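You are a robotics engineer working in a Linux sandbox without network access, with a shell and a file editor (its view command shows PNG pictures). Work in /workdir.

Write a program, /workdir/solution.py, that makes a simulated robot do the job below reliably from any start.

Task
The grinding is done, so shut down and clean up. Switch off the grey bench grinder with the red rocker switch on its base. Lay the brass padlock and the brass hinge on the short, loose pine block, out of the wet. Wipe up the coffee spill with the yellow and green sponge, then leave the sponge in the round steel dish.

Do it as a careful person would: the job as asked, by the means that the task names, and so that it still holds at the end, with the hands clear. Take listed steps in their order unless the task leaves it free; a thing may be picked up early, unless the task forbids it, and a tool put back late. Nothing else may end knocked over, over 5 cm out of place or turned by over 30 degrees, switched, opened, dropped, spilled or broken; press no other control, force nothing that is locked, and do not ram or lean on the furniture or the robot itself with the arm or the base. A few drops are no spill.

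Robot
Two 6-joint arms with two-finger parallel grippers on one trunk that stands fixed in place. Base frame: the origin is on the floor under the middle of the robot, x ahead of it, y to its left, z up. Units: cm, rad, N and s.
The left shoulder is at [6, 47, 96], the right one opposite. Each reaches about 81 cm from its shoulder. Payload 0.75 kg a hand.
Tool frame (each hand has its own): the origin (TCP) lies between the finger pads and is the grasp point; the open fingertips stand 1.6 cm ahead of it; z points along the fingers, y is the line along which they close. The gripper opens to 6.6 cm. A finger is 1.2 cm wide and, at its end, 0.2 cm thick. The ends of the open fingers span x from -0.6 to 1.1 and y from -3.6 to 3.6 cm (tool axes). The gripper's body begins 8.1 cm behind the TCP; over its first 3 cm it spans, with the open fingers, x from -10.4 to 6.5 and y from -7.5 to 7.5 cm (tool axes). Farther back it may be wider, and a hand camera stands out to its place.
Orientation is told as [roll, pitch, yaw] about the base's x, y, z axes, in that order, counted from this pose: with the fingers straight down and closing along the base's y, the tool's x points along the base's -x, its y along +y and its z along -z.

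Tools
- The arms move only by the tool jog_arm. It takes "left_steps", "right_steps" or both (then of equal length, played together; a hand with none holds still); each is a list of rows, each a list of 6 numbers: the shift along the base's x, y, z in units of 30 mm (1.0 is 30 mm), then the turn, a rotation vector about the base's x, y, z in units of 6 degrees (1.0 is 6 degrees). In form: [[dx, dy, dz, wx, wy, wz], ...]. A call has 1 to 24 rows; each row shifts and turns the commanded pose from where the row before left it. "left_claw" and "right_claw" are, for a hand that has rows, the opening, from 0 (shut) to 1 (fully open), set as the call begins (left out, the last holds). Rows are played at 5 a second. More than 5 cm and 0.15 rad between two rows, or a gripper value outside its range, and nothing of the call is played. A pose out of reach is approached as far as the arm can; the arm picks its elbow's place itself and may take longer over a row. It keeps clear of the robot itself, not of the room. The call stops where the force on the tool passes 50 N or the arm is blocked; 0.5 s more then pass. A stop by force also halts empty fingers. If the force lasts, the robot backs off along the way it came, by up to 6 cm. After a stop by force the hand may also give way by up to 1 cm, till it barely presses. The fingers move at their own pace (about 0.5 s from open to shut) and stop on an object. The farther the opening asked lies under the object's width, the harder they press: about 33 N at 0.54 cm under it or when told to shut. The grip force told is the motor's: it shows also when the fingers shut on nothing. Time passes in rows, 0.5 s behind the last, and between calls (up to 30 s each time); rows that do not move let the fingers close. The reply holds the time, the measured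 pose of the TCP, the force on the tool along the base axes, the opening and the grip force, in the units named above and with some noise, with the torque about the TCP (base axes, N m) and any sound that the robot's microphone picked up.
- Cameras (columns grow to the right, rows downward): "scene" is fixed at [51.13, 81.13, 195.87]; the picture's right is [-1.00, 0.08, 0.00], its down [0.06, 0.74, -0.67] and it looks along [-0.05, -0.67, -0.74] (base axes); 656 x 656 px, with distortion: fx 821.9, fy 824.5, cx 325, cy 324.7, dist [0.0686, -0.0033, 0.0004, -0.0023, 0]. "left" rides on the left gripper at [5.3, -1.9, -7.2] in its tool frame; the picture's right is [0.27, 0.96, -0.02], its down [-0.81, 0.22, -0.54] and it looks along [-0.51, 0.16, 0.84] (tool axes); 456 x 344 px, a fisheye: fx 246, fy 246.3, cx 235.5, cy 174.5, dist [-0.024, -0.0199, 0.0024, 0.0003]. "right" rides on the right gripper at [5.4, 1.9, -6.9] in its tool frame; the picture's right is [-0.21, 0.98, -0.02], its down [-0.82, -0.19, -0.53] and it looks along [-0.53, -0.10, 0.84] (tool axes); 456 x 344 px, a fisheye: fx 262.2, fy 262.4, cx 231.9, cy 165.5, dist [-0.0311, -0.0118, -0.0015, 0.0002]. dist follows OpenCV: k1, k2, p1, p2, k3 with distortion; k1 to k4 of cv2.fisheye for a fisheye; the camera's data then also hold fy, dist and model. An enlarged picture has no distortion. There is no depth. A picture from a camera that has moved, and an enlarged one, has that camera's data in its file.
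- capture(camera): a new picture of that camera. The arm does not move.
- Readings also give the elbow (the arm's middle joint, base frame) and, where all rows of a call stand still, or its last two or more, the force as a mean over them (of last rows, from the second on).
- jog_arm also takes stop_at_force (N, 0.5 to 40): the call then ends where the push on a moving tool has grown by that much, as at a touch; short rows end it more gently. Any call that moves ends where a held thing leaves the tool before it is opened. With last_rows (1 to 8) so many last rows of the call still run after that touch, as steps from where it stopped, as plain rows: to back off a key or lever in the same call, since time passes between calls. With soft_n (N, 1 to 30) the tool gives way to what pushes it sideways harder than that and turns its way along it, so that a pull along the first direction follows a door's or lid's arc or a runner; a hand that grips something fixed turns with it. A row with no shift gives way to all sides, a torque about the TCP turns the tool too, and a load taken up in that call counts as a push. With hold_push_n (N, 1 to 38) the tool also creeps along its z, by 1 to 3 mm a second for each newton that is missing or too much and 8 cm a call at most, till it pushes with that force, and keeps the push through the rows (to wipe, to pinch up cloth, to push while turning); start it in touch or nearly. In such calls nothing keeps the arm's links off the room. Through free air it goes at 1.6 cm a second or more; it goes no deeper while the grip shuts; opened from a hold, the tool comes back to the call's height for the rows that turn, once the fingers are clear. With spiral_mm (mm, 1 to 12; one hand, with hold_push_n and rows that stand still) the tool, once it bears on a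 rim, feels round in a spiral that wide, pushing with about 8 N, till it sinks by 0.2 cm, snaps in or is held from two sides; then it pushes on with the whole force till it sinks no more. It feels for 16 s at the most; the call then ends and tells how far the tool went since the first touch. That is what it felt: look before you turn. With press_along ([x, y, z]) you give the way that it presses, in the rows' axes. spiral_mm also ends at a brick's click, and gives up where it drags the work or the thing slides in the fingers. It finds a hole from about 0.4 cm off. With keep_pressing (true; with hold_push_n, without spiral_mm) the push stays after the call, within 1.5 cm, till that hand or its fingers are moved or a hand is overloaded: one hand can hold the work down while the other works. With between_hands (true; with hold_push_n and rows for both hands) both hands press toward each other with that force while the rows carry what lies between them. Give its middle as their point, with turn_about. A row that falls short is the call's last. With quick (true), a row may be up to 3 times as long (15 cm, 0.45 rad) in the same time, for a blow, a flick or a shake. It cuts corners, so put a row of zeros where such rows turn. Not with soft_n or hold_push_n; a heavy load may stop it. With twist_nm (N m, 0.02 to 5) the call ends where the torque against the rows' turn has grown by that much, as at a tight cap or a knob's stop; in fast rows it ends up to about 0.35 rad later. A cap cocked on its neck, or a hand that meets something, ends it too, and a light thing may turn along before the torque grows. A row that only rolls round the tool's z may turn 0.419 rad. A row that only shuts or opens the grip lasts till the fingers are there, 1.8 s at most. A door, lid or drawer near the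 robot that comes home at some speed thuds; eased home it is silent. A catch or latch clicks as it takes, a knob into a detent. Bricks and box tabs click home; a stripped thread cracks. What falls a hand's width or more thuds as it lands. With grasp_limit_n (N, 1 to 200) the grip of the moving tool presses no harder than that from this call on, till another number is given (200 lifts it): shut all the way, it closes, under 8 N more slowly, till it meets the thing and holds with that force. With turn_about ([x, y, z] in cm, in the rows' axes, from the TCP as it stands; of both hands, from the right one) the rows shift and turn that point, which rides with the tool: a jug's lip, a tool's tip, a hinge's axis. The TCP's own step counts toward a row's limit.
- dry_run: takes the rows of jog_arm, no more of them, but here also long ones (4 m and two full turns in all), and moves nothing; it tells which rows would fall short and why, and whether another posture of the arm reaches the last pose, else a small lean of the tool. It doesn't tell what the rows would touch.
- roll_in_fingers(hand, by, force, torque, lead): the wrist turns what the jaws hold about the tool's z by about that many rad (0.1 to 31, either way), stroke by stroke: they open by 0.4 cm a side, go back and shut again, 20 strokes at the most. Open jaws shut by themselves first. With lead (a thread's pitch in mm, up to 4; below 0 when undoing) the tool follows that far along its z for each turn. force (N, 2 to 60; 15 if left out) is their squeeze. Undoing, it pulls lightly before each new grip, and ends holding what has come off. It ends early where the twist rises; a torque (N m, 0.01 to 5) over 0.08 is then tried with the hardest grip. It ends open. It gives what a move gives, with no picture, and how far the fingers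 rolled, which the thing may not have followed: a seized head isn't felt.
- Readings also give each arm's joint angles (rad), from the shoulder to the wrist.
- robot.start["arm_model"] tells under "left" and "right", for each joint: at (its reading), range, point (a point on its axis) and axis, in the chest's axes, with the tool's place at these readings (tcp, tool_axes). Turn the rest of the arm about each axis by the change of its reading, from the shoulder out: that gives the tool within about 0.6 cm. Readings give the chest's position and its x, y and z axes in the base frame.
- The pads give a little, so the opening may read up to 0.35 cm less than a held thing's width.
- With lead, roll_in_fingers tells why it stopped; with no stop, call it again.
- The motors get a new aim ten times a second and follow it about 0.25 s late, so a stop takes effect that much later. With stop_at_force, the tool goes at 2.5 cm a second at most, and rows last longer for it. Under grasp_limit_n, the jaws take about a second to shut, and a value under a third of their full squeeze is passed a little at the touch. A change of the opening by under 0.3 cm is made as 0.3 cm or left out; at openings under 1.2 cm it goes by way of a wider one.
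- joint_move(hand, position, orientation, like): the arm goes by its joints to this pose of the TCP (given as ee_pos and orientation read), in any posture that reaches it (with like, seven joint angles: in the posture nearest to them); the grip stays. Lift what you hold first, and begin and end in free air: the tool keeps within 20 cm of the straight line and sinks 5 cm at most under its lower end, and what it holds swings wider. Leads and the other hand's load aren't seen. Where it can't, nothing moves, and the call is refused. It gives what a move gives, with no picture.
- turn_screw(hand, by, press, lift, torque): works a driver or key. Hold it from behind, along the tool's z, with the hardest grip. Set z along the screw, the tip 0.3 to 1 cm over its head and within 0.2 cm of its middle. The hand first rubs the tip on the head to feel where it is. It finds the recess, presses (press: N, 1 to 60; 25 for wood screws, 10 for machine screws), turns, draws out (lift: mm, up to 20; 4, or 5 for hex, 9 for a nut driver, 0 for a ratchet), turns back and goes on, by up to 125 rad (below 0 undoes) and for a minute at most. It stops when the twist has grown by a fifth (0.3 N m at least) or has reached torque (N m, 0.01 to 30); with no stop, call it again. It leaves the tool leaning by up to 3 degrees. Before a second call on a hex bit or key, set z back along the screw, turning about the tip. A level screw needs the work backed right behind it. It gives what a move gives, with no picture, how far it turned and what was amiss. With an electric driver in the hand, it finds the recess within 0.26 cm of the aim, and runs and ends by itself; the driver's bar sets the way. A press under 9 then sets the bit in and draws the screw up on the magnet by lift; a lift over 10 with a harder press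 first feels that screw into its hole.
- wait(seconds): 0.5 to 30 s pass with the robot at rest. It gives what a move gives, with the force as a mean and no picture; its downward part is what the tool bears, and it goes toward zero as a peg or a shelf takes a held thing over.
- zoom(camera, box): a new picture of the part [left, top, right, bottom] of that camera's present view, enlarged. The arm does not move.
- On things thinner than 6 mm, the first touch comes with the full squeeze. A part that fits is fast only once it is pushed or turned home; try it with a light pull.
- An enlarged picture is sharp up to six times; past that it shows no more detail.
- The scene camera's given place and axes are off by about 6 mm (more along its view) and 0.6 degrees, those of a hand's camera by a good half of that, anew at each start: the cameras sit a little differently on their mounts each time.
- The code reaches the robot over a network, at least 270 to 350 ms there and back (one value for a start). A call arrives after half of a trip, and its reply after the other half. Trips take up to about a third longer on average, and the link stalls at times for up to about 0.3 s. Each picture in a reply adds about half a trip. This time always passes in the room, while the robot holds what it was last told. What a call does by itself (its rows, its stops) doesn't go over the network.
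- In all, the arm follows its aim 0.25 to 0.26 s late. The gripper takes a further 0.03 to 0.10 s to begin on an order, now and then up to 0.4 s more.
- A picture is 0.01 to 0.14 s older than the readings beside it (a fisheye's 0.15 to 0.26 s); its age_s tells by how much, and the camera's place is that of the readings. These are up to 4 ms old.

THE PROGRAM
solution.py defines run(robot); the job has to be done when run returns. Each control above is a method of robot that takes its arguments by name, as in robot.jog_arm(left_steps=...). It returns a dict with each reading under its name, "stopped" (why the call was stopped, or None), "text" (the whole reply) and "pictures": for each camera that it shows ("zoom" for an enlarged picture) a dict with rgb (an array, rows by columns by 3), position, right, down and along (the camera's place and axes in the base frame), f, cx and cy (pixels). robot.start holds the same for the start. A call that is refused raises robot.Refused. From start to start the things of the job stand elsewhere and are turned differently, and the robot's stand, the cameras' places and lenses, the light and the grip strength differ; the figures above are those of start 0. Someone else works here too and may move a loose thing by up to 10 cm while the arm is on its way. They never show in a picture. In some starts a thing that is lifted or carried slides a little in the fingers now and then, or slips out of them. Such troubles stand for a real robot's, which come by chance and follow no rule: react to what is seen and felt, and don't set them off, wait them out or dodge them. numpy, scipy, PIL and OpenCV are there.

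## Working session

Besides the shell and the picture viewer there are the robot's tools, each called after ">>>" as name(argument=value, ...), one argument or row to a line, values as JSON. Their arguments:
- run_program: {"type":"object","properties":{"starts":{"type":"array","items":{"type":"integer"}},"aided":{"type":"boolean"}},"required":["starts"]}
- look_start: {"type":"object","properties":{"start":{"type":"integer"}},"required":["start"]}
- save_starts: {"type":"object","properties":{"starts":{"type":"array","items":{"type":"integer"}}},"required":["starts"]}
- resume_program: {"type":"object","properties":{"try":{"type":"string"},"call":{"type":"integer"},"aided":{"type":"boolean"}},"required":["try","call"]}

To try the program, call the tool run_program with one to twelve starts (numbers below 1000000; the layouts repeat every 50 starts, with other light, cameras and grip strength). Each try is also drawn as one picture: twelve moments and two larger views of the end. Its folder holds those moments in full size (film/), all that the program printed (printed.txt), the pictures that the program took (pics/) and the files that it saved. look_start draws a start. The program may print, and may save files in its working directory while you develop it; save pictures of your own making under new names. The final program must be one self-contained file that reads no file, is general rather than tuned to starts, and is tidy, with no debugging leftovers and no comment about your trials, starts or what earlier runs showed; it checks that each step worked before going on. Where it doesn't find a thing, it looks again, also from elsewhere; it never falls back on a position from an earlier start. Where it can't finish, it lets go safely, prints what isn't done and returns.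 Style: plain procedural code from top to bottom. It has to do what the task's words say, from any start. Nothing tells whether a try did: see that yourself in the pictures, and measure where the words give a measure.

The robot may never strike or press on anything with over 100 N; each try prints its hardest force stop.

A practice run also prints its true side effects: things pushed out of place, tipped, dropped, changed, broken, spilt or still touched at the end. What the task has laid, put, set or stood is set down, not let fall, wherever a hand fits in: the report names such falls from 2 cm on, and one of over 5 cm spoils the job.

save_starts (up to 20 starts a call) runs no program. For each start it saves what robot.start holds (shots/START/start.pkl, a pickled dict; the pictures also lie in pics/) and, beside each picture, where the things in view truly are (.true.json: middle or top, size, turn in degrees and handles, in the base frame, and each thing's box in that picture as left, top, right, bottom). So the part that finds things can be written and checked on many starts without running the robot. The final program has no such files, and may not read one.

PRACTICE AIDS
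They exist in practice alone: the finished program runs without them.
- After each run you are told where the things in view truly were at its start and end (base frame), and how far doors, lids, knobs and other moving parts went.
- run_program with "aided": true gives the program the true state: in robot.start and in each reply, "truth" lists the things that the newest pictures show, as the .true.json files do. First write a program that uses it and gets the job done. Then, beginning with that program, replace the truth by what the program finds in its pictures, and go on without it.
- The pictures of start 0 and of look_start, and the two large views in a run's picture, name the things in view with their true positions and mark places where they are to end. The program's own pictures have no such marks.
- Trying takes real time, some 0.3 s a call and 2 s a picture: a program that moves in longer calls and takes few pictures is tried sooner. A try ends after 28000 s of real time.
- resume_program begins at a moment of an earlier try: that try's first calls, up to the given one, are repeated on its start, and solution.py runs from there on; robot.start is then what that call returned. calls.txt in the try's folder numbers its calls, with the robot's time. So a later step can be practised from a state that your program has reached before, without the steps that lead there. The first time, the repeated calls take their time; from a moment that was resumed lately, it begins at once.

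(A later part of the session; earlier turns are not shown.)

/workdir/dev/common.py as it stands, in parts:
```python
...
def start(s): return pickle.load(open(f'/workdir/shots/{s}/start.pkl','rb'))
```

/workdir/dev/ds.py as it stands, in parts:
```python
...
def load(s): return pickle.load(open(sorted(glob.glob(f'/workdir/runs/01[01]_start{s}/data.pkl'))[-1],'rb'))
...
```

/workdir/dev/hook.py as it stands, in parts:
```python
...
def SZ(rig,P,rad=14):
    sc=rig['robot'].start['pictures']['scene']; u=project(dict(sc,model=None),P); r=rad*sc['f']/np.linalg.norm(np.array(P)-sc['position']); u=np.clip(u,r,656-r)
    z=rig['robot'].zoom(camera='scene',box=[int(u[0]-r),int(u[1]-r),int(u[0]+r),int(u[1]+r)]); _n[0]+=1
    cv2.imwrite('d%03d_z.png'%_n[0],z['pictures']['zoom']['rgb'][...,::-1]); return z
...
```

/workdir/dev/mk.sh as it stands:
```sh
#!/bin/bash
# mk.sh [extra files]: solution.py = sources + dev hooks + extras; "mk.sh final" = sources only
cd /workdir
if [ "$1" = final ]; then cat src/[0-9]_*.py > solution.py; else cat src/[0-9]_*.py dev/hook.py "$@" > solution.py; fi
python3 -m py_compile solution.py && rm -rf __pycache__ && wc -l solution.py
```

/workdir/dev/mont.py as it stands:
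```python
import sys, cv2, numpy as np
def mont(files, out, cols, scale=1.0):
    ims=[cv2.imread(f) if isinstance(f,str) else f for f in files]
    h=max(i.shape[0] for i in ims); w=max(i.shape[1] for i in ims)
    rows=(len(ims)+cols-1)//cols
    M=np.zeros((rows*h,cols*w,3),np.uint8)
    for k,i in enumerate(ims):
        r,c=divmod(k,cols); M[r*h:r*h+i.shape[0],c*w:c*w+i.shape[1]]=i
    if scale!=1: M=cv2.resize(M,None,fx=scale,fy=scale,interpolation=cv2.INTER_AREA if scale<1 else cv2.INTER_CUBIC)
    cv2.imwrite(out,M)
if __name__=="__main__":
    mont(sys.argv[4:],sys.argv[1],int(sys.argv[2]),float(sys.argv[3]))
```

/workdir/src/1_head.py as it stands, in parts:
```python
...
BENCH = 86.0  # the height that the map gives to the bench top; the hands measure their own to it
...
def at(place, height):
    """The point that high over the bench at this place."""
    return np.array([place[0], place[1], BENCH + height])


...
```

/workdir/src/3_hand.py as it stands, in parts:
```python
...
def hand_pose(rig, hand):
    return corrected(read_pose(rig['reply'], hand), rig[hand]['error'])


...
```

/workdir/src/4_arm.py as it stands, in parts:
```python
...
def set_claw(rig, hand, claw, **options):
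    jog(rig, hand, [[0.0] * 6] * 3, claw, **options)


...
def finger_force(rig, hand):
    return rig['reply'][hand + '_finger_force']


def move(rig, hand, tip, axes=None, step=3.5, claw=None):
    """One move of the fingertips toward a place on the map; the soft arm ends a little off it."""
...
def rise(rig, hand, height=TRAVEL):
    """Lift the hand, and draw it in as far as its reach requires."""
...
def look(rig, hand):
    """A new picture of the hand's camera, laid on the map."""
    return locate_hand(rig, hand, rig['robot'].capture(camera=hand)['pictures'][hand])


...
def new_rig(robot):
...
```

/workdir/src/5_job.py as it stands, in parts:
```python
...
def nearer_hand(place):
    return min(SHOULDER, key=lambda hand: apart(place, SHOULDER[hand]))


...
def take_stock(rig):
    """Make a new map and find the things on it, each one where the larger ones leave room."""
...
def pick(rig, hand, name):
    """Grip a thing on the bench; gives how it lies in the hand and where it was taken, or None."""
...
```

```bash
cd /workdir && cat src/1_head.py src/2_see.py src/3_hand.py
```

```text
"""Switch off the grinder, lay the brass parts on the block, wipe the spill, stow the sponge.

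The scene camera gives a map of the bench. Each picture of a hand's camera is laid on the wood
grain of that map, which tells where the hand really is; all goals are given in the map's frame.
Lengths are in cm and angles in degrees.
"""
import cv2
import numpy as np
from scipy.optimize import least_squares
from scipy.spatial.transform import Rotation

BENCH = 86.0  # the height that the map gives to the bench top; the hands measure their own to it
MAP_MIDDLE, MAP_HALF = (55.0, 20.0), (42.0, 86.0)
HEIGHT = {'block': 4.4, 'sponge': 3.2, 'dish': 4.4, 'hinge': 0.2, 'padlock': 1.5, 'rocker': 2.8}
DISH_RIM, DISH_FOOT = 7.4, 5.5
SHOULDER = {'left': np.array([6.0, 47.0, 96.0]), 'right': np.array([6.0, -47.0, 96.0])}
DOWN = np.diag([-1.0, 1.0, -1.0])
UP = np.array([0.0, 0.0, 1.0])


# ---------------------------------------------------------------- geometry

def unit(angle):
    return np.array([np.cos(np.radians(angle)), np.sin(np.radians(angle)), 0.0])


def heading(vector):
    return np.degrees(np.arctan2(vector[1], vector[0]))


def wrap(angle, period=360):
    return (angle + period / 2) % period - period / 2


def ramp(value, low, high):
    return np.clip((value - low) / (high - low), 0, 1)


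def apart(a, b):
    return float(np.hypot(a[0] - b[0], a[1] - b[1]))


def at(place, height):
    """The point that high over the bench at this place."""
    return np.array([place[0], place[1], BENCH + height])


def camera_axes(pic):
    return np.array([pic['right'], pic['down'], pic['along']], float)


def project(pic, points):
    """The pixels at which a picture shows these points."""
    seen = (np.asarray(points, float) - pic['position']) @ camera_axes(pic).T
    x, y, z = seen[..., 0], seen[..., 1], seen[..., 2]
    if pic.get('model') == 'fisheye':
        k = pic['dist']
        radius = np.maximum(np.hypot(x, y), 1e-9)
        t = np.arctan2(radius, z)
        scale = t * np.polyval([k[3], k[2], k[1], k[0], 1], np.minimum(t * t, 2)) / radius
    else:
        scale = 1 / np.maximum(z, 1e-3)
    return np.stack([pic['cx'] + pic['f'] * x * scale,
                     pic['cy'] + pic.get('fy', pic['f']) * y * scale], -1)


def top_view(pic, middle, half, height, res):
    """A picture spread on a level plane: its colours, where it reaches, each pixel's place."""
    spans = [np.arange(-round(h * res), round(h * res) + 1) / res for h in np.broadcast_to(half, 2)]
    x, y = np.meshgrid(middle[0] + spans[0], middle[1] + spans[1])
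    places = np.dstack([x, y, np.full_like(x, BENCH + height)])
    pixels = project(pic, places).astype(np.float32)
    rgb = cv2.remap(pic['rgb'], pixels, None, cv2.INTER_LINEAR)
    shown = cv2.remap(pic['usable'], pixels, None, cv2.INTER_NEAREST) > 0
    return rgb, shown, places


def blur(image, sigma):
    return cv2.GaussianBlur(image.astype(np.float32), (0, 0), sigma)


def grow(mask, pixels):
    size = 2 * int(pixels) + 1
    disc = cv2.getStructuringElement(cv2.MORPH_ELLIPSE, (size, size))
    return cv2.dilate(mask.astype(np.uint8), disc) > 0


# ---------------------------------------------------------------- finding things in pictures

def tints(rgb, wood):
    """Lightness, redness and yellowness, each as a logarithm against the bench's own colour."""
    log = np.log(rgb.astype(np.float32) + 6) - np.log(np.float32(wood) + 6)
    return log.mean(-1), log[..., 0] - log[..., 1], log[..., 1] - log[..., 2]


def bare_wood(rgb, wood):
    light, red, yellow = (blur(t, 1.5) for t in tints(rgb, wood))
    return (light > -1.0) & (abs(red) < 0.09) & (abs(yellow) < 0.11) & (red + yellow > -0.15)


def likeness(name, light, red, yellow):
    """How well each pixel's colour suits the thing, from 0 to 1."""
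    if name == 'sponge':
        return ramp(-red, 0.3, 0.55)
    if name == 'dish':
        return ramp(-red - yellow, 0.1, 0.22)
    if name == 'block':
        return ramp(yellow, 0.02, 0.12) * ramp(red, -0.2, -0.1) - ramp(-yellow, 0.08, 0.16)
    glare = ramp(light, 0.35, 0.5)
    return np.maximum(ramp(yellow, 0.1, 0.35) * ramp(red, -0.25, -0.15) * ramp(red, 0.45, 0.3), glare)


def features(pic, name, middle, half, res):
    """Edge directions and colour likeness in a top view at the height of the thing's top."""
    rgb, shown, places = top_view(pic, middle, half, HEIGHT[name], res)
    light, red, yellow = tints(rgb, pic['wood'])
    light, red, yellow = blur(light, res / 14), blur(red, res / 9), blur(yellow, res / 9)
    layers = np.dstack([light, 2 * red, 2 * yellow]) * (res / 8)
    gx, gy = cv2.Sobel(layers, -1, 1, 0), cv2.Sobel(layers, -1, 0, 1)
    xx, yy, xy = (gx * gx).sum(-1), (gy * gy).sum(-1), (gx * gy).sum(-1)
    strength = np.sqrt(xx + yy) + 1e-6
    weight = ~grow(~shown, res / 4) / (strength * (strength + 0.8))
    colour = (likeness(name, light, red, yellow) - 0.4) * shown
    return np.dstack([(xx - yy) * weight, 2 * xy * weight, colour]).astype(np.float32), places


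def oblong(length, width, z, corner=0.0):
    angles = np.radians([a + b for a in (0, 90, 180, 270) for b in (0, 45, 90)])
    signs = np.repeat([[1, 1], [-1, 1], [-1, -1], [1, -1]], 3, axis=0)
    outline = signs * (np.array([length, width]) / 2 - corner)
    outline = outline + corner * np.c_[np.cos(angles), np.sin(angles)]
    return np.c_[outline, np.full(12, z)][list(range(12)) + [0]]


def arc(radius, z, first=0, last=360, x=0.0):
    return np.array([radius * unit(a) + [x, 0, z] for a in np.arange(first, last + 1, 10)])


def shape(name):
    """The top and foot outlines of a thing's coloured body and its other edges.

    The origin lies under the place to grip it; the fingers close along y.
    """
    if name == 'block':
        return oblong(15, 9, 4.4), oblong(15, 9, 0), []
    if name == 'sponge':
        return oblong(9.35, 6.25, 3.2, 0.8), oblong(9.35, 6.25, 2.5, 0.8), []
    if name == 'dish':
        return arc(DISH_RIM, 4.4), arc(DISH_RIM, 4.3), []
    if name == 'hinge':
        knuckle = [np.array([[-3.8, y, 0.35], [3.8, y, 0.35]]) for y in (-0.35, 0.35)]
        return oblong(7.6, 6.3, 0.2), oblong(7.6, 6.3, 0), knuckle
    shackle = [np.r_[[[1.8, -r, 0.75]], arc(r, 0.75, -90, 90, 3.0), [[1.8, r, 0.75]]]
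               for r in (0.85, 1.45)]
    return oblong(3.6, 4, 1.5, 0.2), oblong(3.6, 4, 0, 0.2), shackle


def template(name, place, yaw, size, eye, res):
    """What features() gives for the thing at that place, as seen from the eye."""
    turn = Rotation.from_euler('z', yaw, degrees=True).as_matrix()
    eye = np.asarray(eye) - at(place, 0)

    def flat(points):
        rays = points * [size, size, 1] @ turn.T - eye
        return (eye + rays * (HEIGHT[name] - eye[2]) / rays[:, 2:])[:, :2] * res

    top, foot, others = shape(name)
    hull = cv2.convexHull(flat(np.r_[top, foot]).astype(np.float32))[:, 0]
    lines = [flat(top), np.r_[hull, hull[:1]]] + [flat(line) for line in others]
    half = int(max(abs(line).max() for line in lines) + res + 2)
    image = np.zeros((2 * half + 1, 2 * half + 1, 3), np.float32)
    count = 0
    for line in lines:
        run = np.r_[0, np.cumsum(np.linalg.norm(np.diff(line, axis=0), axis=1))]
        points = np.c_[tuple(np.interp(np.arange(0, run[-1], 0.5), run, c) for c in line.T)]
        along = np.gradient(points, axis=0)
        angle = 2 * np.arctan2(along[:, 0], -along[:, 1])
        columns, rows = np.rint(points + half).astype(int).T
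        np.add.at(image, (rows, columns, 0), np.cos(angle))
        np.add.at(image, (rows, columns, 1), np.sin(angle))
        count += len(points)
    image = blur(image * (1.5 / count), 0.8)
    inside = np.zeros(image.shape[:2], np.uint8)
    cv2.fillConvexPoly(inside, np.rint((hull + half) * 16).astype(np.int32), 1, shift=4)
    around = grow(inside, res) & (inside == 0)
    image[..., 2] = 0.5 * (inside / inside.sum() - around / around.sum())
    return image


def match(pic, name, middle, reach, yaws, sizes, res, count=1):
    """The best fits of a thing's shape within reach of a place, the best one first."""
    models = [(yaw, size, template(name, middle, yaw, size, pic['position'], res))
              for yaw in yaws for size in sizes]
    margin = max(len(model[2]) for model in models) // 2
    fine = 2 if res < 8 else 1
    half = (np.rint(np.asarray(reach) * res) + margin) / res
    image, places = features(pic, name, middle, half, res * fine)
    if fine > 1:
        image, places = np.ascontiguousarray(blur(image, 1)[::2, ::2]), places[::2, ::2]
    scores = []
    for _, _, model in models:
        cut = margin - len(model) // 2
        part = image[cut:image.shape[0] - cut, cut:image.shape[1] - cut]
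        scores.append(cv2.matchTemplate(part, model, cv2.TM_CCORR))
    best, which = np.max(scores, 0), np.argmax(scores, 0)
    fits = []
    for _ in range(count):
        row, column = np.unravel_index(best.argmax(), best.shape)
        yaw, size, _ = models[which[row, column]]
        fits.append({'place': at(places[row + margin, column + margin], 0), 'yaw': yaw,
                     'size': size, 'score': float(best[row, column])})
        cv2.circle(best, (int(column), int(row)), 2 * res, -1, -1)
    return fits


def all_yaws(name, step):
    return np.arange(0, {'dish': 1, 'padlock': 360}.get(name, 180), step)


def refine(pic, name, thing):
    """A closer fit of a thing that is roughly known."""
    res = 16 if name in ('hinge', 'padlock', 'sponge') else 8
    for reach, turn, growth in ((1.2, 4, 0.04), (0.4, 1.3, 0.02)):
        yaws = [0] if name == 'dish' else thing['yaw'] + turn * np.arange(-2, 3)
        sizes = thing['size'] + growth * np.arange(-1, 2)
        thing = match(pic, name, thing['place'], reach, yaws, sizes, res)[0]
    return thing


def find(pic, name, middle, reach, count=1):
    """The closely fitted candidates for a thing within reach of a place, the best one first."""
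    rough = match(pic, name, middle, reach, all_yaws(name, 10), [1.0], 4, count)
    return sorted((refine(pic, name, fit) for fit in rough), key=lambda fit: -fit['score'])


def midline(pic, sponge):
    """The sponge with its place and yaw fitted finely to the long edges of its green top."""
    along, across = np.linspace(-3.2, 2.4, 25), np.arange(2.5, 3.9, 0.02)
    forward, left = unit(sponge['yaw']), unit(sponge['yaw'] + 90)
    middle = at(sponge['place'], 3.05) + along[:, None, None] * forward
    edges = []
    for side in (1, -1):
        pixels = project(pic, middle + side * across[:, None] * left).astype(np.float32)
        red = cv2.remap(np.float32(pic['rgb'][..., 0]), pixels, None, cv2.INTER_LINEAR)
        slopes = np.gradient(np.sqrt(blur(red, 1.5)), axis=1)
        edges += [(x, side, side * across[slope.argmax()]) for x, slope in zip(along, slopes)
                  if slope.max() >= 0.3 * slopes.max()]
    x, side, y = np.array(edges).T
    shift, turn, _ = least_squares(lambda p: p[0] + p[1] * x + p[2] * side - y, [0, 0, 3.2],
                                   loss='soft_l1', f_scale=0.02).x
    return dict(sponge, place=sponge['place'] + shift * left, yaw=sponge['yaw'] + np.degrees(turn))


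def dented_side(pic, tip, yaw):
    """1 or -1 where the left or the right finger dents the edge of the sponge's top, else 0."""
    along, across = np.mgrid[-2.7:2:0.05, -4.5:4.5:0.05]
    places = at(tip, 3.05) + along[..., None] * unit(yaw) + across[..., None] * unit(yaw + 90)
    rgb = cv2.remap(pic['rgb'], project(pic, places).astype(np.float32), None, cv2.INTER_LINEAR)
    red = tints(blur(rgb, 1.5), pic['wood'])[1]
    green = grow(~grow(red > 0.65 * np.percentile(red[abs(across) < 2.5], 80), 3), 3)
    depths = {0: 0.45}
    for side in (1, -1):
        edge = 0.05 * (green & (side * across > 0)).sum(1)
        depths[side] = np.max(np.linspace(edge[:8].max(), edge[-8:].max(), len(edge))[10:] - edge[10:])
    return max(depths, key=depths.get)


def blobs(mask, res, least, most):
    """The connected parts of a mask with an area between these bounds."""
    count, labels, stats, _ = cv2.connectedComponentsWithStats(mask.astype(np.uint8))
    return [labels == k for k in range(1, count) if least < stats[k, 4] / res ** 2 < most]


def find_rocker(pic, middle, half):
    """The middle of the small red patch that is set in grey, or None."""
    res = 8
    rgb, shown, places = top_view(pic, middle, half, HEIGHT['rocker'], res)
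    _, red, yellow = (blur(t, 0.8) for t in tints(rgb, pic['wood']))
    best, best_score = None, 0.25
    for blob in blobs(shown & (red > 0.28), res, 0.3, 16):
        around = grow(blob, res) & ~grow(blob, res / 2) & shown
        grey = np.mean((red + yellow)[around] < -0.1)
        score = ramp(grey, 0, 0.4) * min(np.percentile((red - yellow)[blob], 80), 1)
        place = places[blob].mean(0)
        if score > best_score and min(apart(place, s) for s in SHOULDER.values()) < 90:
            best, best_score = place, score
    return best


def find_spill(pic):
    """The places that the brown puddle covers, its highlights included, or None."""
    res = 4
    rgb, shown, places = top_view(pic, MAP_MIDDLE, MAP_HALF, 0, res)
    light, red, yellow = (blur(t, 0.7) for t in tints(rgb, pic['wood']))
    brown = (red > 0.22) & (light < -0.25)
    glint = (red + yellow < -0.15) & (light > 0.1) & grow(brown, 4 * res)
    wet = ~grow(~grow((brown | glint) & shown, 1), 1)
    bare = bare_wood(rgb, pic['wood'])
    best, best_score = None, 0.3
    for blob in blobs(grow(~grow(~wet, 2), 2), res, 12, 200):
        around = grow(blob, 2 * res) & ~grow(blob, res)
        score = bare[around].mean() * ramp(np.percentile(red[blob], 85), 0.2, 0.55)
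        if score > best_score:
            best, best_score = places[grow(blob, 2) & wet], score
    return best


def still_wet(pic, spill):
    """The places in and round the former spill that are browner than the bench about them."""
    res, half = 4, 14
    rgb, shown, places = top_view(pic, spill.mean(0), half, 0, res)
    former = np.zeros(shown.shape, bool)
    columns, rows = np.clip(np.rint((spill - places[0, 0])[:, :2] * res), 0, 2 * half * res).astype(int).T
    former[rows, columns] = True
    light, red, _ = (blur(t, 1) for t in tints(rgb, pic['wood']))
    around = shown & grow(former, 4 * res) & ~grow(former, 2 * res)
    brown = (red > np.median(red[around]) + 0.1) & (light < np.median(light[around]) - 0.08)
    return places[grow(former, 1.5 * res) & shown & brown]


# ---------------------------------------------------------------- where the hands really are

TIP = np.array([0.25, 0.0, 1.6])  # the middle of the fingers' ends, in tool axes
FINGER_EDGE = np.array([[-0.6, 0, 0.4], [-0.35, 0, 1.6], [0.85, 0, 1.6], [0.85, 0.15, 1.6],
                        [1.5, 1.4, -1.4]])  # what the camera sees of a finger; y from its pad


def read_pose(reply, hand):
    """The TCP's place and the tool's axes as the motors tell them."""
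    axes = Rotation.from_euler('xyz', reply[hand + '_orientation']).as_matrix() @ DOWN
    return np.array(reply[hand + '_ee_pos'], float), axes


def corrected(pose, error):
    """The fingertips' place and the tool's axes on the map, for a pose that the motors tell."""
    place, axes = pose
    return place + axes @ TIP + error[3:], Rotation.from_rotvec(error[:3]).as_matrix() @ axes


def hand_pose(rig, hand):
    return corrected(read_pose(rig['reply'], hand), rig[hand]['error'])


def posed(pic, tip, axes):
    """A hand's picture, given about its fingertips in tool axes, with the hand at this pose."""
    right, down, along = camera_axes(pic) @ axes.T
    return dict(pic, position=tip + axes @ pic['position'], right=right, down=down, along=along)


def camera_mount(start, hand):
    """The hand camera's given place and axes, about the fingertips and in tool axes."""
    pic = start['pictures'][hand]
    place, axes = read_pose(start, hand)
    right, down, along = camera_axes(pic) @ axes
    return {'position': (pic['position'] - place) @ axes - TIP,
            'right': right, 'down': down, 'along': along}


def camera_seat(pic, lightness, gap):
    """The camera's true place on the hand, from the outline of the dark, open fingers."""
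    edge = np.concatenate([np.linspace(a, b, 2 + int(6 * np.linalg.norm(b - a)))[1:]
                           for a, b in zip(FINGER_EDGE, FINGER_EDGE[1:])]) + [0, gap / 2, 0]
    points, outward = [], []
    for side in (1, -1):
        points.append(edge * [1, side, 1] - TIP)
        along = np.gradient(project(pic, points[-1]), axis=0)
        outward.append(side * along[:, ::-1] * [1, -1] / np.linalg.norm(along, axis=1)[:, None])
    points, outward = np.concatenate(points), np.concatenate(outward)
    shift = np.zeros(3)
    for step, width in ((0.12, 3.0), (0.06, 1.5), (0.02, 1.0)):
        shifts = shift + step * np.mgrid[-8:9, -8:9, -8:9].reshape(3, -1).T
        pixels = project(pic, points + shifts[:, None])
        outer, inner = (cv2.remap(lightness, (pixels + w * outward).astype(np.float32), None,
                                  cv2.INTER_LINEAR) for w in (width, -width))
        shift = shifts[np.argmax(((outer - inner) / (outer + inner + 60)).mean(1))]
    return pic['position'] - shift


def clear_of_fingers(pic, gap):
    """The part of a hand's picture that lies within the lens' circle and beside the fingers."""
    usable = np.zeros(pic['rgb'].shape[:2], np.uint8)
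    cv2.circle(usable, (round(pic['cx']), round(pic['cy'])), round(0.52 * usable.shape[1]), 1, -1)
    finger = np.r_[FINGER_EDGE, [[2.1, 2.6, -4.5], [0, 4, -8], [-3, 0, -8], [-1.3, 0, -3]]]
    for side in (1, -1):
        outline = project(pic, (finger + [0, gap / 2, 0]) * [1, side, 1] - TIP)
        cv2.fillPoly(usable, [np.rint(outline).astype(np.int32)], 0)
    return cv2.erode(usable, np.ones((5, 5), np.uint8))


def wood_colour(rgb):
    """The bench's colour, from pixels of which most show the bench."""
    warm = rgb[(rgb[:, 0] > 1.12 * rgb[:, 2]) & (rgb[:, 0] > 60)]
    if len(warm) < 20:
        return None
    return np.median(warm[warm[:, 0] >= np.percentile(warm[:, 0], 30)], 0)


def grain(pic, middle, half, res):
    """The fine pattern of the bare bench in a top view, where it shows, and the pixels' places."""
    rgb, shown, places = top_view(pic, middle, half, 0, res)
    bare = ~grow(~(shown & bare_wood(rgb, pic['wood'])), 2)
    light = np.log(rgb.sum(2, dtype=np.float32) + 12) * bare
    fine, coarse = (blur(light, s) / (blur(bare, s) + 1e-6) for s in (0.9, 5))
    return np.clip((fine - coarse) * bare, -0.08, 0.08), bare, places


def register(chart, pic, pose, guess):
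    """The error of a hand's read pose that lays its picture on the map, or None."""
    res, patch = 8, 16
    tip, axes = corrected(pose, guess)
    middle = tip - 4 * axes[:, 0]
    known, known_bare, places = grain(chart, middle, 22, res)
    error = guess
    for reach in (40, 12, 6):
        view = posed(pic, *corrected(pose, error))
        seen, seen_bare, _ = grain(view, middle, 22, res)
        padded = np.pad(known, reach)
        worth = (cv2.blur(np.float32(seen_bare), (2 * patch,) * 2) > 0.7) & grow(known_bare, reach)
        spots, found = [], []
        for row, column in np.argwhere(worth[patch:-patch:12, patch:-patch:12]) * 12:
            wide = 2 * (patch + reach)
            scores = cv2.matchTemplate(padded[row:row + wide, column:column + wide],
                                       seen[row:row + 2 * patch, column:column + 2 * patch],
                                       cv2.TM_CCOEFF_NORMED)
            _, score, _, peak = cv2.minMaxLoc(scores)
            if score > 0.45:
                spots.append(places[row + patch, column + patch])
                found.append(spots[-1] + [(peak[0] - reach) / res, (peak[1] - reach) / res, 0])
        if len(spots) < 10:
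            return None
        pixels = project(view, spots)

        def misfit(trial):
            misses = project(posed(pic, *corrected(pose, trial)), found) - pixels
            return np.r_[misses.ravel(), (trial - guess) * np.repeat([20, 0.7], 3)]

        for scale in (reach / 3, 1.5):
            error = least_squares(misfit, error, loss='cauchy', f_scale=scale).x
    agreeing = np.linalg.norm(misfit(error)[:-6].reshape(-1, 2), axis=1) < 2.5
    sound = agreeing.sum() >= 12 and agreeing.mean() > 0.55 and np.linalg.norm(error[:3]) < 0.2
    return error if sound else None


def locate_hand(rig, hand, shot):
    """Lay a hand's picture on the map and keep what it tells of the hand's pose."""
    arm, gap = rig[hand], rig['reply'][hand + '_finger_gap']
    pic = dict(shot, **arm['mount'])
    axes = camera_axes(shot).T @ camera_axes(pic)
    pose = shot['position'] - axes @ (pic['position'] + TIP), axes
    if gap > 6.5:
        arm['open views'].append(shot['rgb'].max(2))
        arm['seat'] = camera_seat(pic, np.mean(arm['open views'], 0, dtype=np.float32), gap)
    pic['position'] = arm['seat']
    pic['usable'] = clear_of_fingers(pic, gap)
    tip, axes = corrected(pose, arm['error'])
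    rgb, shown, _ = top_view(posed(pic, tip, axes), tip, 22, 0, 2)
    charted = top_view(rig['map'], tip, 22, 0, 2)[0]
    wood = wood_colour(rgb[shown & bare_wood(charted, rig['map']['wood'])])
    pic['wood'] = arm['wood'] = arm.get('wood', rig['map']['wood']) if wood is None else wood
    error = register(rig['map'], pic, pose, arm['error'])
    if error is not None:
        arm['error'] = error
    return dict(posed(pic, *corrected(pose, arm['error'])), located=error is not None)
```

```bash
cd /workdir && for s in 19 4 39 21; do echo == $s; grep -n -E "let_go|creep|> put|> pick|take_stock" runs/023_start$s/log.txt | cut -c1-210 | tail -32; done
```

```text
== 19
4:> take_stock -> {spo={pla=[ 37.8 -26.3  86. ] yaw=6.00 siz=0.96 sco=1.49} dis={pla=[ 71.1 -14.5  86. ] yaw=0 siz=0.98 sco=1.28} hin={pla=[38.6 30.6 86. ] yaw=144.00 siz=1.04 sco=1.23} pad={pla=[39.3 20.3 86. 
159:> pick right sponge -> {gri=(-1.20,0) lea=20 siz=0.96 hei=1.22 hom=([ 36.  -24.4  87.2],arr3)}
201:  creep[2] t244 r [ 70.04 -15.12   3.27] r71.5 ylS [26.8 40.   0.2] W58.2 F [-10.  -4.   1.] gap 3.85 6.9 
202:  creep[2] t245 r [ 70.11 -15.26   3.03] r71.5 ylS [26.2 39.8 -0.3] W58.2 F [-6. -5.  2.] gap 3.85 6.8 
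203:  creep[2] t247 r [ 70.1  -15.02   2.89] r71.6 ylS [26.6 40.   0. ] W58.2 F [2. 1. 4.] gap 3.85 7.3 
204:  creep[2] t248 r [ 70.01 -15.05   2.51] r71.5 ylS [26.6 40.   0. ] W58.1 F [8. 3. 6.] gap 3.85 7.1 
205:  creep[2] t249 r [ 70.05 -15.05   2.12] r71.6 ylS [26.6 40.2  0. ] W58.0 F [12.  4.  6.] gap 3.85 7.4 
206:  creep[2] t250 r [ 70.03 -15.05   2.05] r71.6 ylS [26.6 40.2  0. ] W57.9 F [-18.  -9.   2.] gap 3.85 7.9 
207:  creep[2] t252 r [ 70.02 -15.01   1.91] r71.6 ylS [26.6 40.2 -0.1] W57.9 F [-2. -2.  5.] gap 3.85 7.3 
208:  creep[2] t253 r [ 70.06 -15.02   1.59] r71.6 ylS [26.1 40.   0.3] W58.0 F [-25. -12.   3.] gap 3.89 8.2 
209:  creep[2] t254 r [ 70.03 -14.96   1.5 ] r71.6 ylS [26.5 40.   0.1] W58.0 F [-9. -4.  5.] gap 3.89 7.2 
210:  creep[2] t256 r [ 70.17 -15.01   1.41] r71.7 ylS [26.6 40.2 -0.6] W58.0 F [-1. -2.  7.] gap 3.89 7.3 
211:> creep ended [ 0.12  0.02 -0.11] clicks 0
212:  let_go[3] t258 r [ 70.25 -14.95   1.49] r71.8 ylS [26.7 40.6 -0.6] W58.0 F [5. 2. 0.] gap 6.59 0.2 
213:  let_go[3] t260 r [ 69.16 -15.48   1.35] r70.6 ylS [26.6 39.5 -0.6] W57.1 F [26. 11.  5.] gap 6.55 0.0 
214:  let_go[4] t261 r [ 67.9  -16.     1.69] r69.2 ylS [26.8 37.8 -0.3] W56.4 F [26. 13. -5.] gap 6.59 0.3 
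215:  let_go[5] t263 r [ 70.82 -14.75   6.74] r72.4 ylS [26.6 42.1 -0.5] W58.9 F [-30. -14.  -3.] gap 6.59 0.1 
216:  let_go[5] t265 r [ 68.04 -16.03   2.9 ] r69.3 ylS [26.5 38.8 -0.4] W56.4 F [26. 14. -1.] gap 6.59 0.3 
217:  let_go[4] t267 r [ 67.95 -16.1    5.15] r69.2 ylS [26.5 39.7 -0.5] W56.3 F [11.  6. -5.] gap 6.59 0.1 
218:  let_go[2] t268 r [ 67.98 -16.22   5.8 ] r69.2 ylS [26.6 40.2 -0.9] W56.3 F [28. 13. -0.] gap 6.59 0.0 
219:  let_go[9] t271 r [ 61.41 -19.61   6.74] r61.8 ylS [26.7 40.6 -0.8] W49.2 F [18.  9. -1.] gap 6.59 0.1 
221:> put right sponge dish -> None
224:> take_stock -> {spo={pla=[ 67.4 -17.2  86. ] yaw=41.30 siz=0.98 sco=1.38} dis={pla=[ 67.8 -16.8  86. ] yaw=0 siz=0.98 sco=1.13} hin={pla=[38.6 30.6 86. ] yaw=144.00 siz=1.04 sco=1.22} pad={pla=[39.3 20.3 8
== 4
161:  let_go[5] t196 r [ 69.82 -27.13   6.52] r66.8 ylS [17.7 29.6 -0.1] W58.4 F [-32. -10.  -6.] gap 6.6 0.1 
162:  let_go[5] t198 r [ 67.56 -27.99   3.11] r64.4 ylS [17.5 26.8 -0.2] W56.3 F [30.  9.  1.] gap 6.6 0.1 
163:  let_go[4] t199 r [ 67.29 -28.09   5.26] r64.1 ylS [17.5 27.6 -0.2] W56.2 F [30.  9. -0.] gap 6.6 0.1 
164:  let_go[2] t201 r [ 67.03 -28.21   5.68] r63.9 ylS [17.6 27.6 -0.3] W56.0 F [31.  8.  0.] gap 6.6 0.1 
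165:  let_go[9] t203 r [ 59.91 -30.27   6.79] r56.4 ylS [17.5 28.1 -0.5] W49.1 F [22.  6.  0.] gap 6.6 0.0 
167:> put right sponge dish -> None
170:> take_stock -> {spo={pla=[ 48.8 -22.1  86. ] yaw=77.30 siz=1.00 sco=1.40} dis={pla=[ 62.6 -30.2  86. ] yaw=0 siz=1.02 sco=1.39} blo={pla=[49.2  0.  86. ] yaw=84.70 siz=1.00 sco=1.23} hin={pla=[48.5 29.  86
214:> pick right sponge -> {gri=(-1.20,0) lea=20 siz=1.02 hei=1.26 hom=([ 48.5 -22.9  87.3],arr3)}
228:  creep[2] t275 r [ 61.39 -30.54   3.85] r57.8 ylS [16.8 20.3  0. ] W52.7 F [6. 1. 5.] gap 3.72 7.1 
229:  creep[2] t276 r [ 61.31 -30.5    3.45] r57.7 ylS [16.6 19.9  0.2] W52.7 F [-10.  -3.   1.] gap 3.72 6.8 
230:  creep[2] t277 r [ 61.29 -30.57   3.05] r57.7 ylS [16.3 19.5  0.2] W52.7 F [-19.  -6.  -1.] gap 3.72 6.9 
231:  creep[2] t278 r [ 61.7  -30.61   2.95] r58.1 ylS [16.4 20.3 -0.2] W52.7 F [-10.  -4.   2.] gap 3.72 7.5 
232:  creep[2] t280 r [ 61.67 -30.63   2.73] r58.0 ylS [16.4 20.3 -0.2] W52.6 F [8. 1. 6.] gap 3.72 7.5 
233:  creep[2] t281 r [ 61.42 -30.61   2.47] r57.8 ylS [16.3 19.9  0. ] W52.5 F [6. 2. 5.] gap 3.72 6.6 
234:  creep[2] t282 r [ 61.49 -30.58   2.34] r57.9 ylS [16.3 20.   0. ] W52.5 F [6. 2. 6.] gap 3.72 7.5 
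235:  creep[2] t283 r [ 61.56 -30.56   2.1 ] r57.9 ylS [16.4 20.2  0. ] W52.4 F [6. 2. 7.] gap 3.72 7.3 
236:  creep[2] t284 r [ 61.53 -30.55   1.92] r57.9 ylS [16.7 20.  -0. ] W52.4 F [ 1. -0.  6.] gap 3.72 7.2 
237:  creep[2] t286 r [ 61.54 -30.55   1.82] r57.9 ylS [16.9 20.1 -0. ] W52.4 F [5. 2. 8.] gap 3.72 7.4 
238:  creep[2] t287 r [ 61.55 -30.6    1.6 ] r57.9 ylS [16.4 20.3 -0.1] W52.3 F [ 8.  2. 10.] gap 3.74 8.3 
239:  creep[2] t288 r [ 61.56 -30.6    1.53] r57.9 ylS [16.4 20.3 -0. ] W52.2 F [10.  2. 11.] gap 3.74 8.4 
240:  creep[2] t289 r [ 61.45 -30.57   1.47] r57.8 ylS [16.4 20.1  0.1] W52.2 F [-10.  -4.   8.] gap 3.77 8.3 
241:> creep ended [-0.03  0.02 -0.09] clicks 0
242:  let_go[3] t292 r [ 61.32 -30.6    0.96] r57.7 ylS [16.4 19.5  0. ] W52.2 F [-2. -1.  6.] gap 6.55 0.1 
243:  let_go[4] t293 r [ 60.26 -30.82   0.93] r56.6 ylS [16.5 18.3  0.2] W51.6 F [22.  5.  1.] gap 6.55 0.2 
244:  let_go[5] t295 r [ 59.26 -31.15   3.  ] r55.6 ylS [16.3 19.   0.3] W50.8 F [22.  7. -2.] gap 6.58 0.0 
245:  let_go[5] t297 r [ 61.68 -30.49   6.  ] r58.1 ylS [16.5 21.7  0.2] W53.1 F [-22.  -6.  -4.] gap 6.58 0.1 
246:  let_go[4] t298 r [ 59.55 -31.16   3.26] r55.8 ylS [16.1 18.9  0. ] W51.2 F [22.  6. -0.] gap 6.58 0.1 
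247:  let_go[4] t300 r [ 59.33 -31.25   5.66] r55.6 ylS [16.6 20.   0.4] W51.2 F [22.  7. -1.] gap 6.58 0.0 
248:  let_go[2] t301 r [ 58.88 -31.47   5.74] r55.1 ylS [16.3 19.9 -0. ] W50.8 F [24.  6.  0.] gap 6.58 0.1 
249:  let_go[9] t304 r [ 52.   -33.27   6.56] r48.0 ylS [16.3 20.3 -0. ] W44.3 F [18.  5. -0.] gap 6.58 0.1 
251:> put right sponge dish -> None
254:> take_stock -> {spo={pla=[ 60.9 -31.3  86. ] yaw=18.70 siz=1.02 sco=1.28} dis={pla=[ 61.2 -30.6  86. ] yaw=0 siz=1.02 sco=0.98} blo={pla=[49.2  0.  86. ] yaw=84.70 siz=1.00 sco=1.24} hin={pla=[48.5 29.  86
== 39
4:> take_stock -> {spo={pla=[44.5 14.8 86. ] yaw=171.30 siz=1.00 sco=1.62} dis={pla=[62.9 37.5 86. ] yaw=0 siz=1.00 sco=1.45} blo={pla=[32.6 50.6 86. ] yaw=60.00 siz=0.98 sco=1.44} hin={pla=[43.2 56.  86. ] yaw
80:> pick left sponge -> {gri=(1.20,180) lea=20 siz=0.98 hei=1.18 hom=([42.9 14.1 87.2],arr3)}
124:  creep[2] t164 l [61.23 37.74  3.59] r56.0 ylS [-9.8 19.1 -0.2] W51.2 F [-21.   2.  -2.] gap 3.82 7.7 
125:  creep[2] t165 l [61.69 37.74  3.42] r56.5 ylS [-9.6 19.8 -0.1] W51.3 F [-16.   2.   1.] gap 3.82 6.6 
126:  creep[2] t166 l [61.99 37.8   3.34] r56.7 ylS [-9.4 20.6 -0. ] W51.3 F [-2.  1.  4.] gap 3.82 7.0 
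127:  creep[2] t168 l [61.85 37.83  3.08] r56.6 ylS [-9.2 20.3  0. ] W51.1 F [6. 0. 5.] gap 3.82 7.6 
128:  creep[2] t169 l [61.6  37.76  2.67] r56.4 ylS [-9.3 19.6  0. ] W51.1 F [-11.   3.   1.] gap 3.82 7.0 
129:  creep[2] t170 l [61.7  37.67  2.46] r56.5 ylS [-9.5 19.9 -0.1] W51.0 F [-2.  0.  4.] gap 3.82 7.6 
130:  creep[2] t171 l [61.75 37.59  2.2 ] r56.5 ylS [-9.6 20.3  0.1] W50.9 F [ 6. -1.  5.] gap 3.82 7.3 
131:  creep[2] t173 l [61.71 37.62  1.97] r56.5 ylS [-9.4 20.3  0.1] W50.8 F [ 5. -0.  7.] gap 3.82 7.4 
132:  creep[2] t174 l [61.53 37.52  1.61] r56.3 ylS [-10.   19.7  -0.3] W50.8 F [-1. -1.  4.] gap 3.84 7.7 
133:  creep[2] t175 l [61.78 37.59  1.56] r56.6 ylS [-9.9 20.3  0.1] W50.8 F [ 4. -1.  7.] gap 3.84 6.8 
134:  creep[2] t176 l [61.77 37.64  1.33] r56.6 ylS [-9.2 20.2 -0.1] W50.7 F [-2. -0.  7.] gap 3.84 7.7 
135:> creep ended [ 0.08 -0.06 -0.14] clicks 0
136:  let_go[3] t179 l [61.79 37.7   1.32] r56.6 ylS [-9.2 20.2  0.1] W50.8 F [-1. -0.  1.] gap 6.59 0.1 
137:  let_go[3] t181 l [60.66 37.91  1.03] r55.4 ylS [-9.  19.   0.1] W50.0 F [22. -4. -0.] gap 6.58 0.1 
138:  let_go[4] t182 l [59.55 38.05  3.4 ] r54.3 ylS [-9.  19.3 -0.3] W49.4 F [21. -3. -3.] gap 6.59 0.0 
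139:  let_go[4] t184 l [62.09 37.74  5.7 ] r56.9 ylS [-9.2 21.7  0. ] W51.6 F [-21.   3.  -3.] gap 6.59 0.1 
140:  let_go[4] t186 l [59.85 38.07  3.52] r54.6 ylS [-9.  18.9 -0.2] W49.9 F [22. -2. -0.] gap 6.59 0.0 
141:  let_go[4] t188 l [59.46 37.87  5.59] r54.2 ylS [-9.6 20.   0. ] W49.7 F [21. -3. -1.] gap 6.59 0.1 
142:  let_go[2] t189 l [59.14 37.96  5.72] r53.9 ylS [-9.2 20.3 -0.1] W49.3 F [21. -4.  0.] gap 6.59 0.0 
143:  let_go[9] t191 l [52.02 39.23  6.56] r46.7 ylS [-9.2 20.6  0. ] W42.7 F [18. -3. -0.] gap 6.59 0.1 
145:> put left sponge dish -> None
148:> take_stock -> {spo={pla=[62.3 37.4 86. ] yaw=31.30 siz=1.02 sco=1.62} dis={pla=[62.5 37.6 86. ] yaw=0 siz=1.00 sco=1.19} blo={pla=[32.6 50.6 86. ] yaw=60.00 siz=0.98 sco=1.44} hin={pla=[43.2 56.  86. ] ya
== 21
4:> take_stock -> {spo={pla=[ 56.8 -32.3  86. ] yaw=100.00 siz=1.02 sco=1.68} dis={pla=[ 64.8 -15.8  86. ] yaw=0 siz=1.02 sco=1.33} blo={pla=[41.5 -0.1 86. ] yaw=102.70 siz=1.00 sco=1.02} hin={pla=[62.4 19.9 86
136:> pick right sponge -> {gri=(-1.20,0) lea=20 siz=1.00 hei=1.18 hom=([ 58.7 -32.8  87.2],arr3)}
178:  creep[2] t234 r [ 63.69 -16.41   2.54] r65.3 ylS [28.  23.8 -0.1] W57.5 F [17.  9.  3.] gap 3.53 7.8 
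179:  creep[2] t235 r [ 63.76 -16.39   2.1 ] r65.4 ylS [27.9 24.1  0. ] W57.4 F [19. 11.  3.] gap 3.53 7.9 
180:  creep[2] t236 r [ 63.72 -16.4    1.71] r65.3 ylS [27.9 24.2 -0. ] W57.2 F [24. 13.  4.] gap 3.57 8.6 
181:  creep[2] t238 r [ 63.66 -16.42   1.57] r65.3 ylS [28.1 24.  -0.1] W57.2 F [-6. -4. -3.] gap 3.57 8.4 
182:  creep[2] t239 r [ 63.63 -16.31   1.69] r65.3 ylS [28.1 24.   0.2] W57.2 F [-3. -2.  2.] gap 3.57 7.8 
183:> creep ended [-0.06  0.01  0.21] clicks 0
184:  let_go[3] t241 r [ 63.68 -16.28   1.72] r65.4 ylS [28.1 24.2  0.2] W57.2 F [-0. -1.  2.] gap 6.57 0.1 
185:  let_go[3] t243 r [ 62.58 -16.79   0.85] r64.1 ylS [28.  22.4  0.1] W56.5 F [29. 16. -2.] gap 6.57 0.1 
186:  let_go[5] t245 r [ 61.77 -17.22   3.95] r63.2 ylS [27.9 23.9  0.1] W55.7 F [27. 14. -1.] gap 6.57 0.1 
187:  let_go[4] t246 r [ 64.17 -15.91   6.76] r66.0 ylS [28.1 26.1  0.2] W58.3 F [-27. -15.  -5.] gap 6.57 0.0 
188:  let_go[5] t248 r [ 61.49 -17.33   2.47] r62.9 ylS [28.6 21.8  0.2] W55.9 F [27. 15. -2.] gap 6.57 0.2 
189:  let_go[5] t250 r [ 61.56 -17.48   5.45] r62.9 ylS [28.  23.7  0. ] W55.9 F [19. 10. -2.] gap 6.57 0.0 
190:  let_go[2] t252 r [ 61.52 -17.5    5.99] r62.9 ylS [28.1 24.1  0.1] W55.8 F [27. 14.  0.] gap 6.57 0.1 
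191:  let_go[9] t254 r [ 54.91 -21.02   6.72] r55.4 ylS [27.9 24.5  0.3] W48.8 F [19. 10. -1.] gap 6.57 0.2 
193:> put right sponge dish -> None
196:> take_stock -> {spo={pla=[ 63.6 -15.7  86. ] yaw=28.70 siz=1.02 sco=1.65} dis={pla=[ 63.6 -16.1  86. ] yaw=0 siz=1.02 sco=1.09} blo={pla=[41.5 -0.1 86. ] yaw=102.70 siz=1.00 sco=1.03} hin={pla=[62.4 19.9 8
```

```bash
cd /workdir && cat dev/x5.py; cat dev/zm.py; ls runs/023_start4/ | grep -v pkl | tr '\n' ' ' | cut -c1-1500; ls runs/023_start4/pics | tail -40 | tr '\n' ' '; grep -n "" runs/023_start4/calls.txt | sed -n 135,150p | cut -c1-160
```

```text
def run(robot):
    rig=new_rig(robot); take_stock(rig); h=nearer_hand(rig['things']['dish']['place'])
    T=lambda:[round(t['top_z']-z0,1) for t in robot.capture(camera=h)['truth'] if t['name']=='sponge']
    z0=[t['top_z'] for t in robot.start['truth'] if t['name']=='sponge'][0]
    for k in range(6):
        ch=hover_over(rig,h,'sponge')
        if ch is None: print('lost'); break
        sp=rig['things']['sponge']; place,yaw=grip_pose(sp,ch[0]); A=tool_axes(yaw,ch[1]); n0=_n[0]
        settle(rig,h,at(place,7),A,.4); ok=straddle(rig,h,sp,ch[0]); f=rig['reply'][h+'_finger_force']; z=hand_pose(rig,h)[0][2]-BENCH; f1=None
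        if ok: set_claw(rig,h,.55); f1=rig['reply'][h+'_finger_force']; set_claw(rig,h,1)
        p=hand_pose(rig,h)[0]; o=[]
        for back,zz in((1,2.3),(2.4,3.2),(4,4.2),(6,5.2)):
            move(rig,h,at(p-back*unit(yaw),max(zz,z)),A,step=1); o+=T()
        print(n0,_n[0],ok,f,'z%.1f'%z,f1,o); rise(rig,h)
        if o[-1]>2.5: break
import sys,glob,cv2,numpy as np; sys.path.insert(0,'/workdir/dev')
from mont import mont
# zm.py size cols RUNGLOB:slice ...
size,cols=int(sys.argv[1]),int(sys.argv[2]); F=[]
for a in sys.argv[3:]:
    r,sl=a.split('@'); f=sorted(glob.glob(sorted(glob.glob('/workdir/runs/%s'%r))[-1]+'/d[0-9]*.png'))
    if ':' in sl: F+=eval('f['+sl+']')
    else: F+=[x for n in sl.split(',') for x in f if '/d%03d'%int(n) in x]
def one(i):
    m=cv2.imread(i)
    if m.shape[0]==m.shape[1]: c=m.shape[0]//8; m=m[c:-c]
    k=size/m.shape[1]; m=cv2.resize(m,None,fx=k,fy=k,interpolation=cv2.INTER_AREA); cv2.putText(m,i.split('start')[-1][:-4],(3,14),0,0.5,(0,255,255),1); return m
mont([one(i) for i in F],'/workdir/dev/m1.png',cols)
calls.txt d002_r.png d003_r.png d004_r.png d005_r.png d006_r.png d007_r.png d008_r.png d009_r.png d010_r.png d011_r.png d012_r.png d013_r.png d014_r.png d015_r.png d016_r.png d017_r.png d018_r.png d019_r.png d020_r.png d021_r.png d022_r.png d023_r.png d024_r.png d025_r.png d026_r.png d027_r.png d028_r.png d029_r.png d030_r.png d031_r.png d032_r.png d033_r.png d034_r.png d035_r.png d036_r.png d037_r.png d038_r.png d039_r.png d040_r.png d041_r.png d042_r.png d044_r.png d046_z.png d047_z.png d049_r.png d050_r.png d051_r.png d052_r.png d053_r.png d054_r.png d055_r.png d056_r.png d057_r.png d058_r.png d059_r.png d060_r.png d061_r.png d062_r.png d063_r.png d064_r.png d065_r.png d067_z.png d068_z.png d070_z.png d071_z.png film film.png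 log.txt pics printed.txt solution.py 
211_right.json 211_right.png 213_right.json 213_right.png 215_right.json 215_right.png 218_right.json 218_right.png 220_right.json 220_right.png 222_right.json 222_right.png 224_right.json 224_right.png 231_right.json 231_right.png 232_zoom.json 232_zoom.png 233_zoom.json 233_zoom.png 234_zoom.json 234_zoom.png 235_zoom.json 235_zoom.png 253_zoom.json 253_zoom.png 264_zoom.json 264_zoom.png 267_zoom.json 267_zoom.png 268_zoom.json 268_zoom.png 269_zoom.json 269_zoom.png 270_zoom.json 270_zoom.png 271_zoom.json 271_zoom.png 272_zoom.json 272_zoom.png 135:135 175.8 s jog_arm
136:136 177.0 s jog_arm
137:137 178.2 s jog_arm
138:138 179.4 s jog_arm
139:139 180.6 s jog_arm
140:140 181.9 s jog_arm
141:141 183.1 s jog_arm
142:142 184.3 s jog_arm
143:143 185.5 s jog_arm
144:144 186.8 s jog_arm
145:145 188.0 s jog_arm
146:146 188.3 s zoom
147:147 190.9 s jog_arm
148:148 192.3 s jog_arm
149:149 194.1 s jog_arm
150:150 196.0 s jog_arm
```

```bash
cd /workdir && python3 dev/zm.py 400 4 '023_start4@46,47,67,68,70,71' '023_start39@-2:'
```

```text
(no output)
```

View /workdir/dev/m1.png

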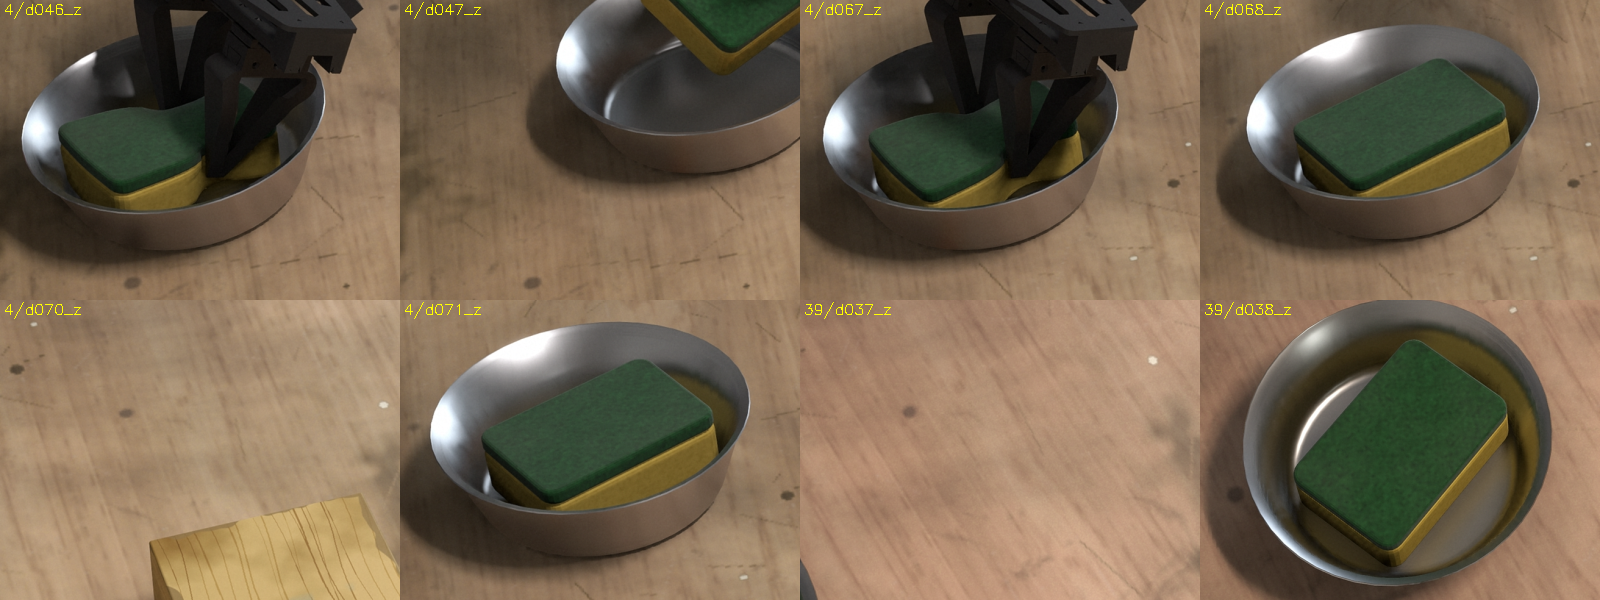

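```bash
cd /workdir && python3 -c "
import json,glob
f=glob.glob('shots/4/pics/*scene.true.json')[0]
d=json.load(open(f))
for t in (d if isinstance(d,list) else d.get('things',d)):
    if t['name'] in ('sponge','dish'): print(t)
"
cat > dev/x6.py <<'E'
def run(robot):
    rig=new_rig(robot); take_stock(rig); h=nearer_hand(rig['things']['dish']['place'])
    t0=[t for t in robot.start['truth'] if t['name']=='sponge'][0]
    def T():
        t=[t for t in robot.capture(camera=h)['truth'] if t['name']=='sponge']
        return round(t[0]['top_z']-t0['top_z'],2) if t else None
    Z=lambda:round(hand_pose(rig,h)[0][2]-BENCH,2)
    for k in range(6):
        held=pick(rig,h,'sponge')
        if held is None: print('lost'); rise(rig,h); continue
        p,A=hand_pose(rig,h); set_claw(rig,h,1); o=[]
        for i in range(20):
            move(rig,h,at(p,Z()+0.45),A); o.append((Z(),T()))
            if Z()>4.6: break
        print(k,' '.join('%.1f:%.1f'%x for x in o if x[0]>2))
        if o[-1][1]>0.3:
            SZ(rig,at(p,3),7); look(rig,h); o=[]
            for c in (.93,.85,.7,.5,1):
                set_claw(rig,h,c); o.append((c,finger_force(rig,h),T()))
            print('   close',o); SZ(rig,at(p,3),7)
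            if o[-1][2]>0.3:
                for i in range(8):
                    if Z()>2: move(rig,h,at(p,Z()-0.6),A)
                robot.jog_arm(**{h+'_steps':[[0,0,1.6,0,0,0],[0]*6]},quick=True); set_claw(rig,h,1); print('   quick',Z(),T())
        if T()>0.3: print('still'); break
        rise(rig,h)
E
dev/mk.sh dev/x6.py
```

```text
{'name': 'sponge', 'centre': [49.5, -35.8, 87.7], 'corners': [[53.2, -39.6, 87.8], [51.6, -30.8, 86.4], [45.7, -32.0, 87.8], [47.4, -40.8, 89.0]], 'top_z': 89.2, 'box': [246, 259, 288, 296]}
1290 solution.py
```

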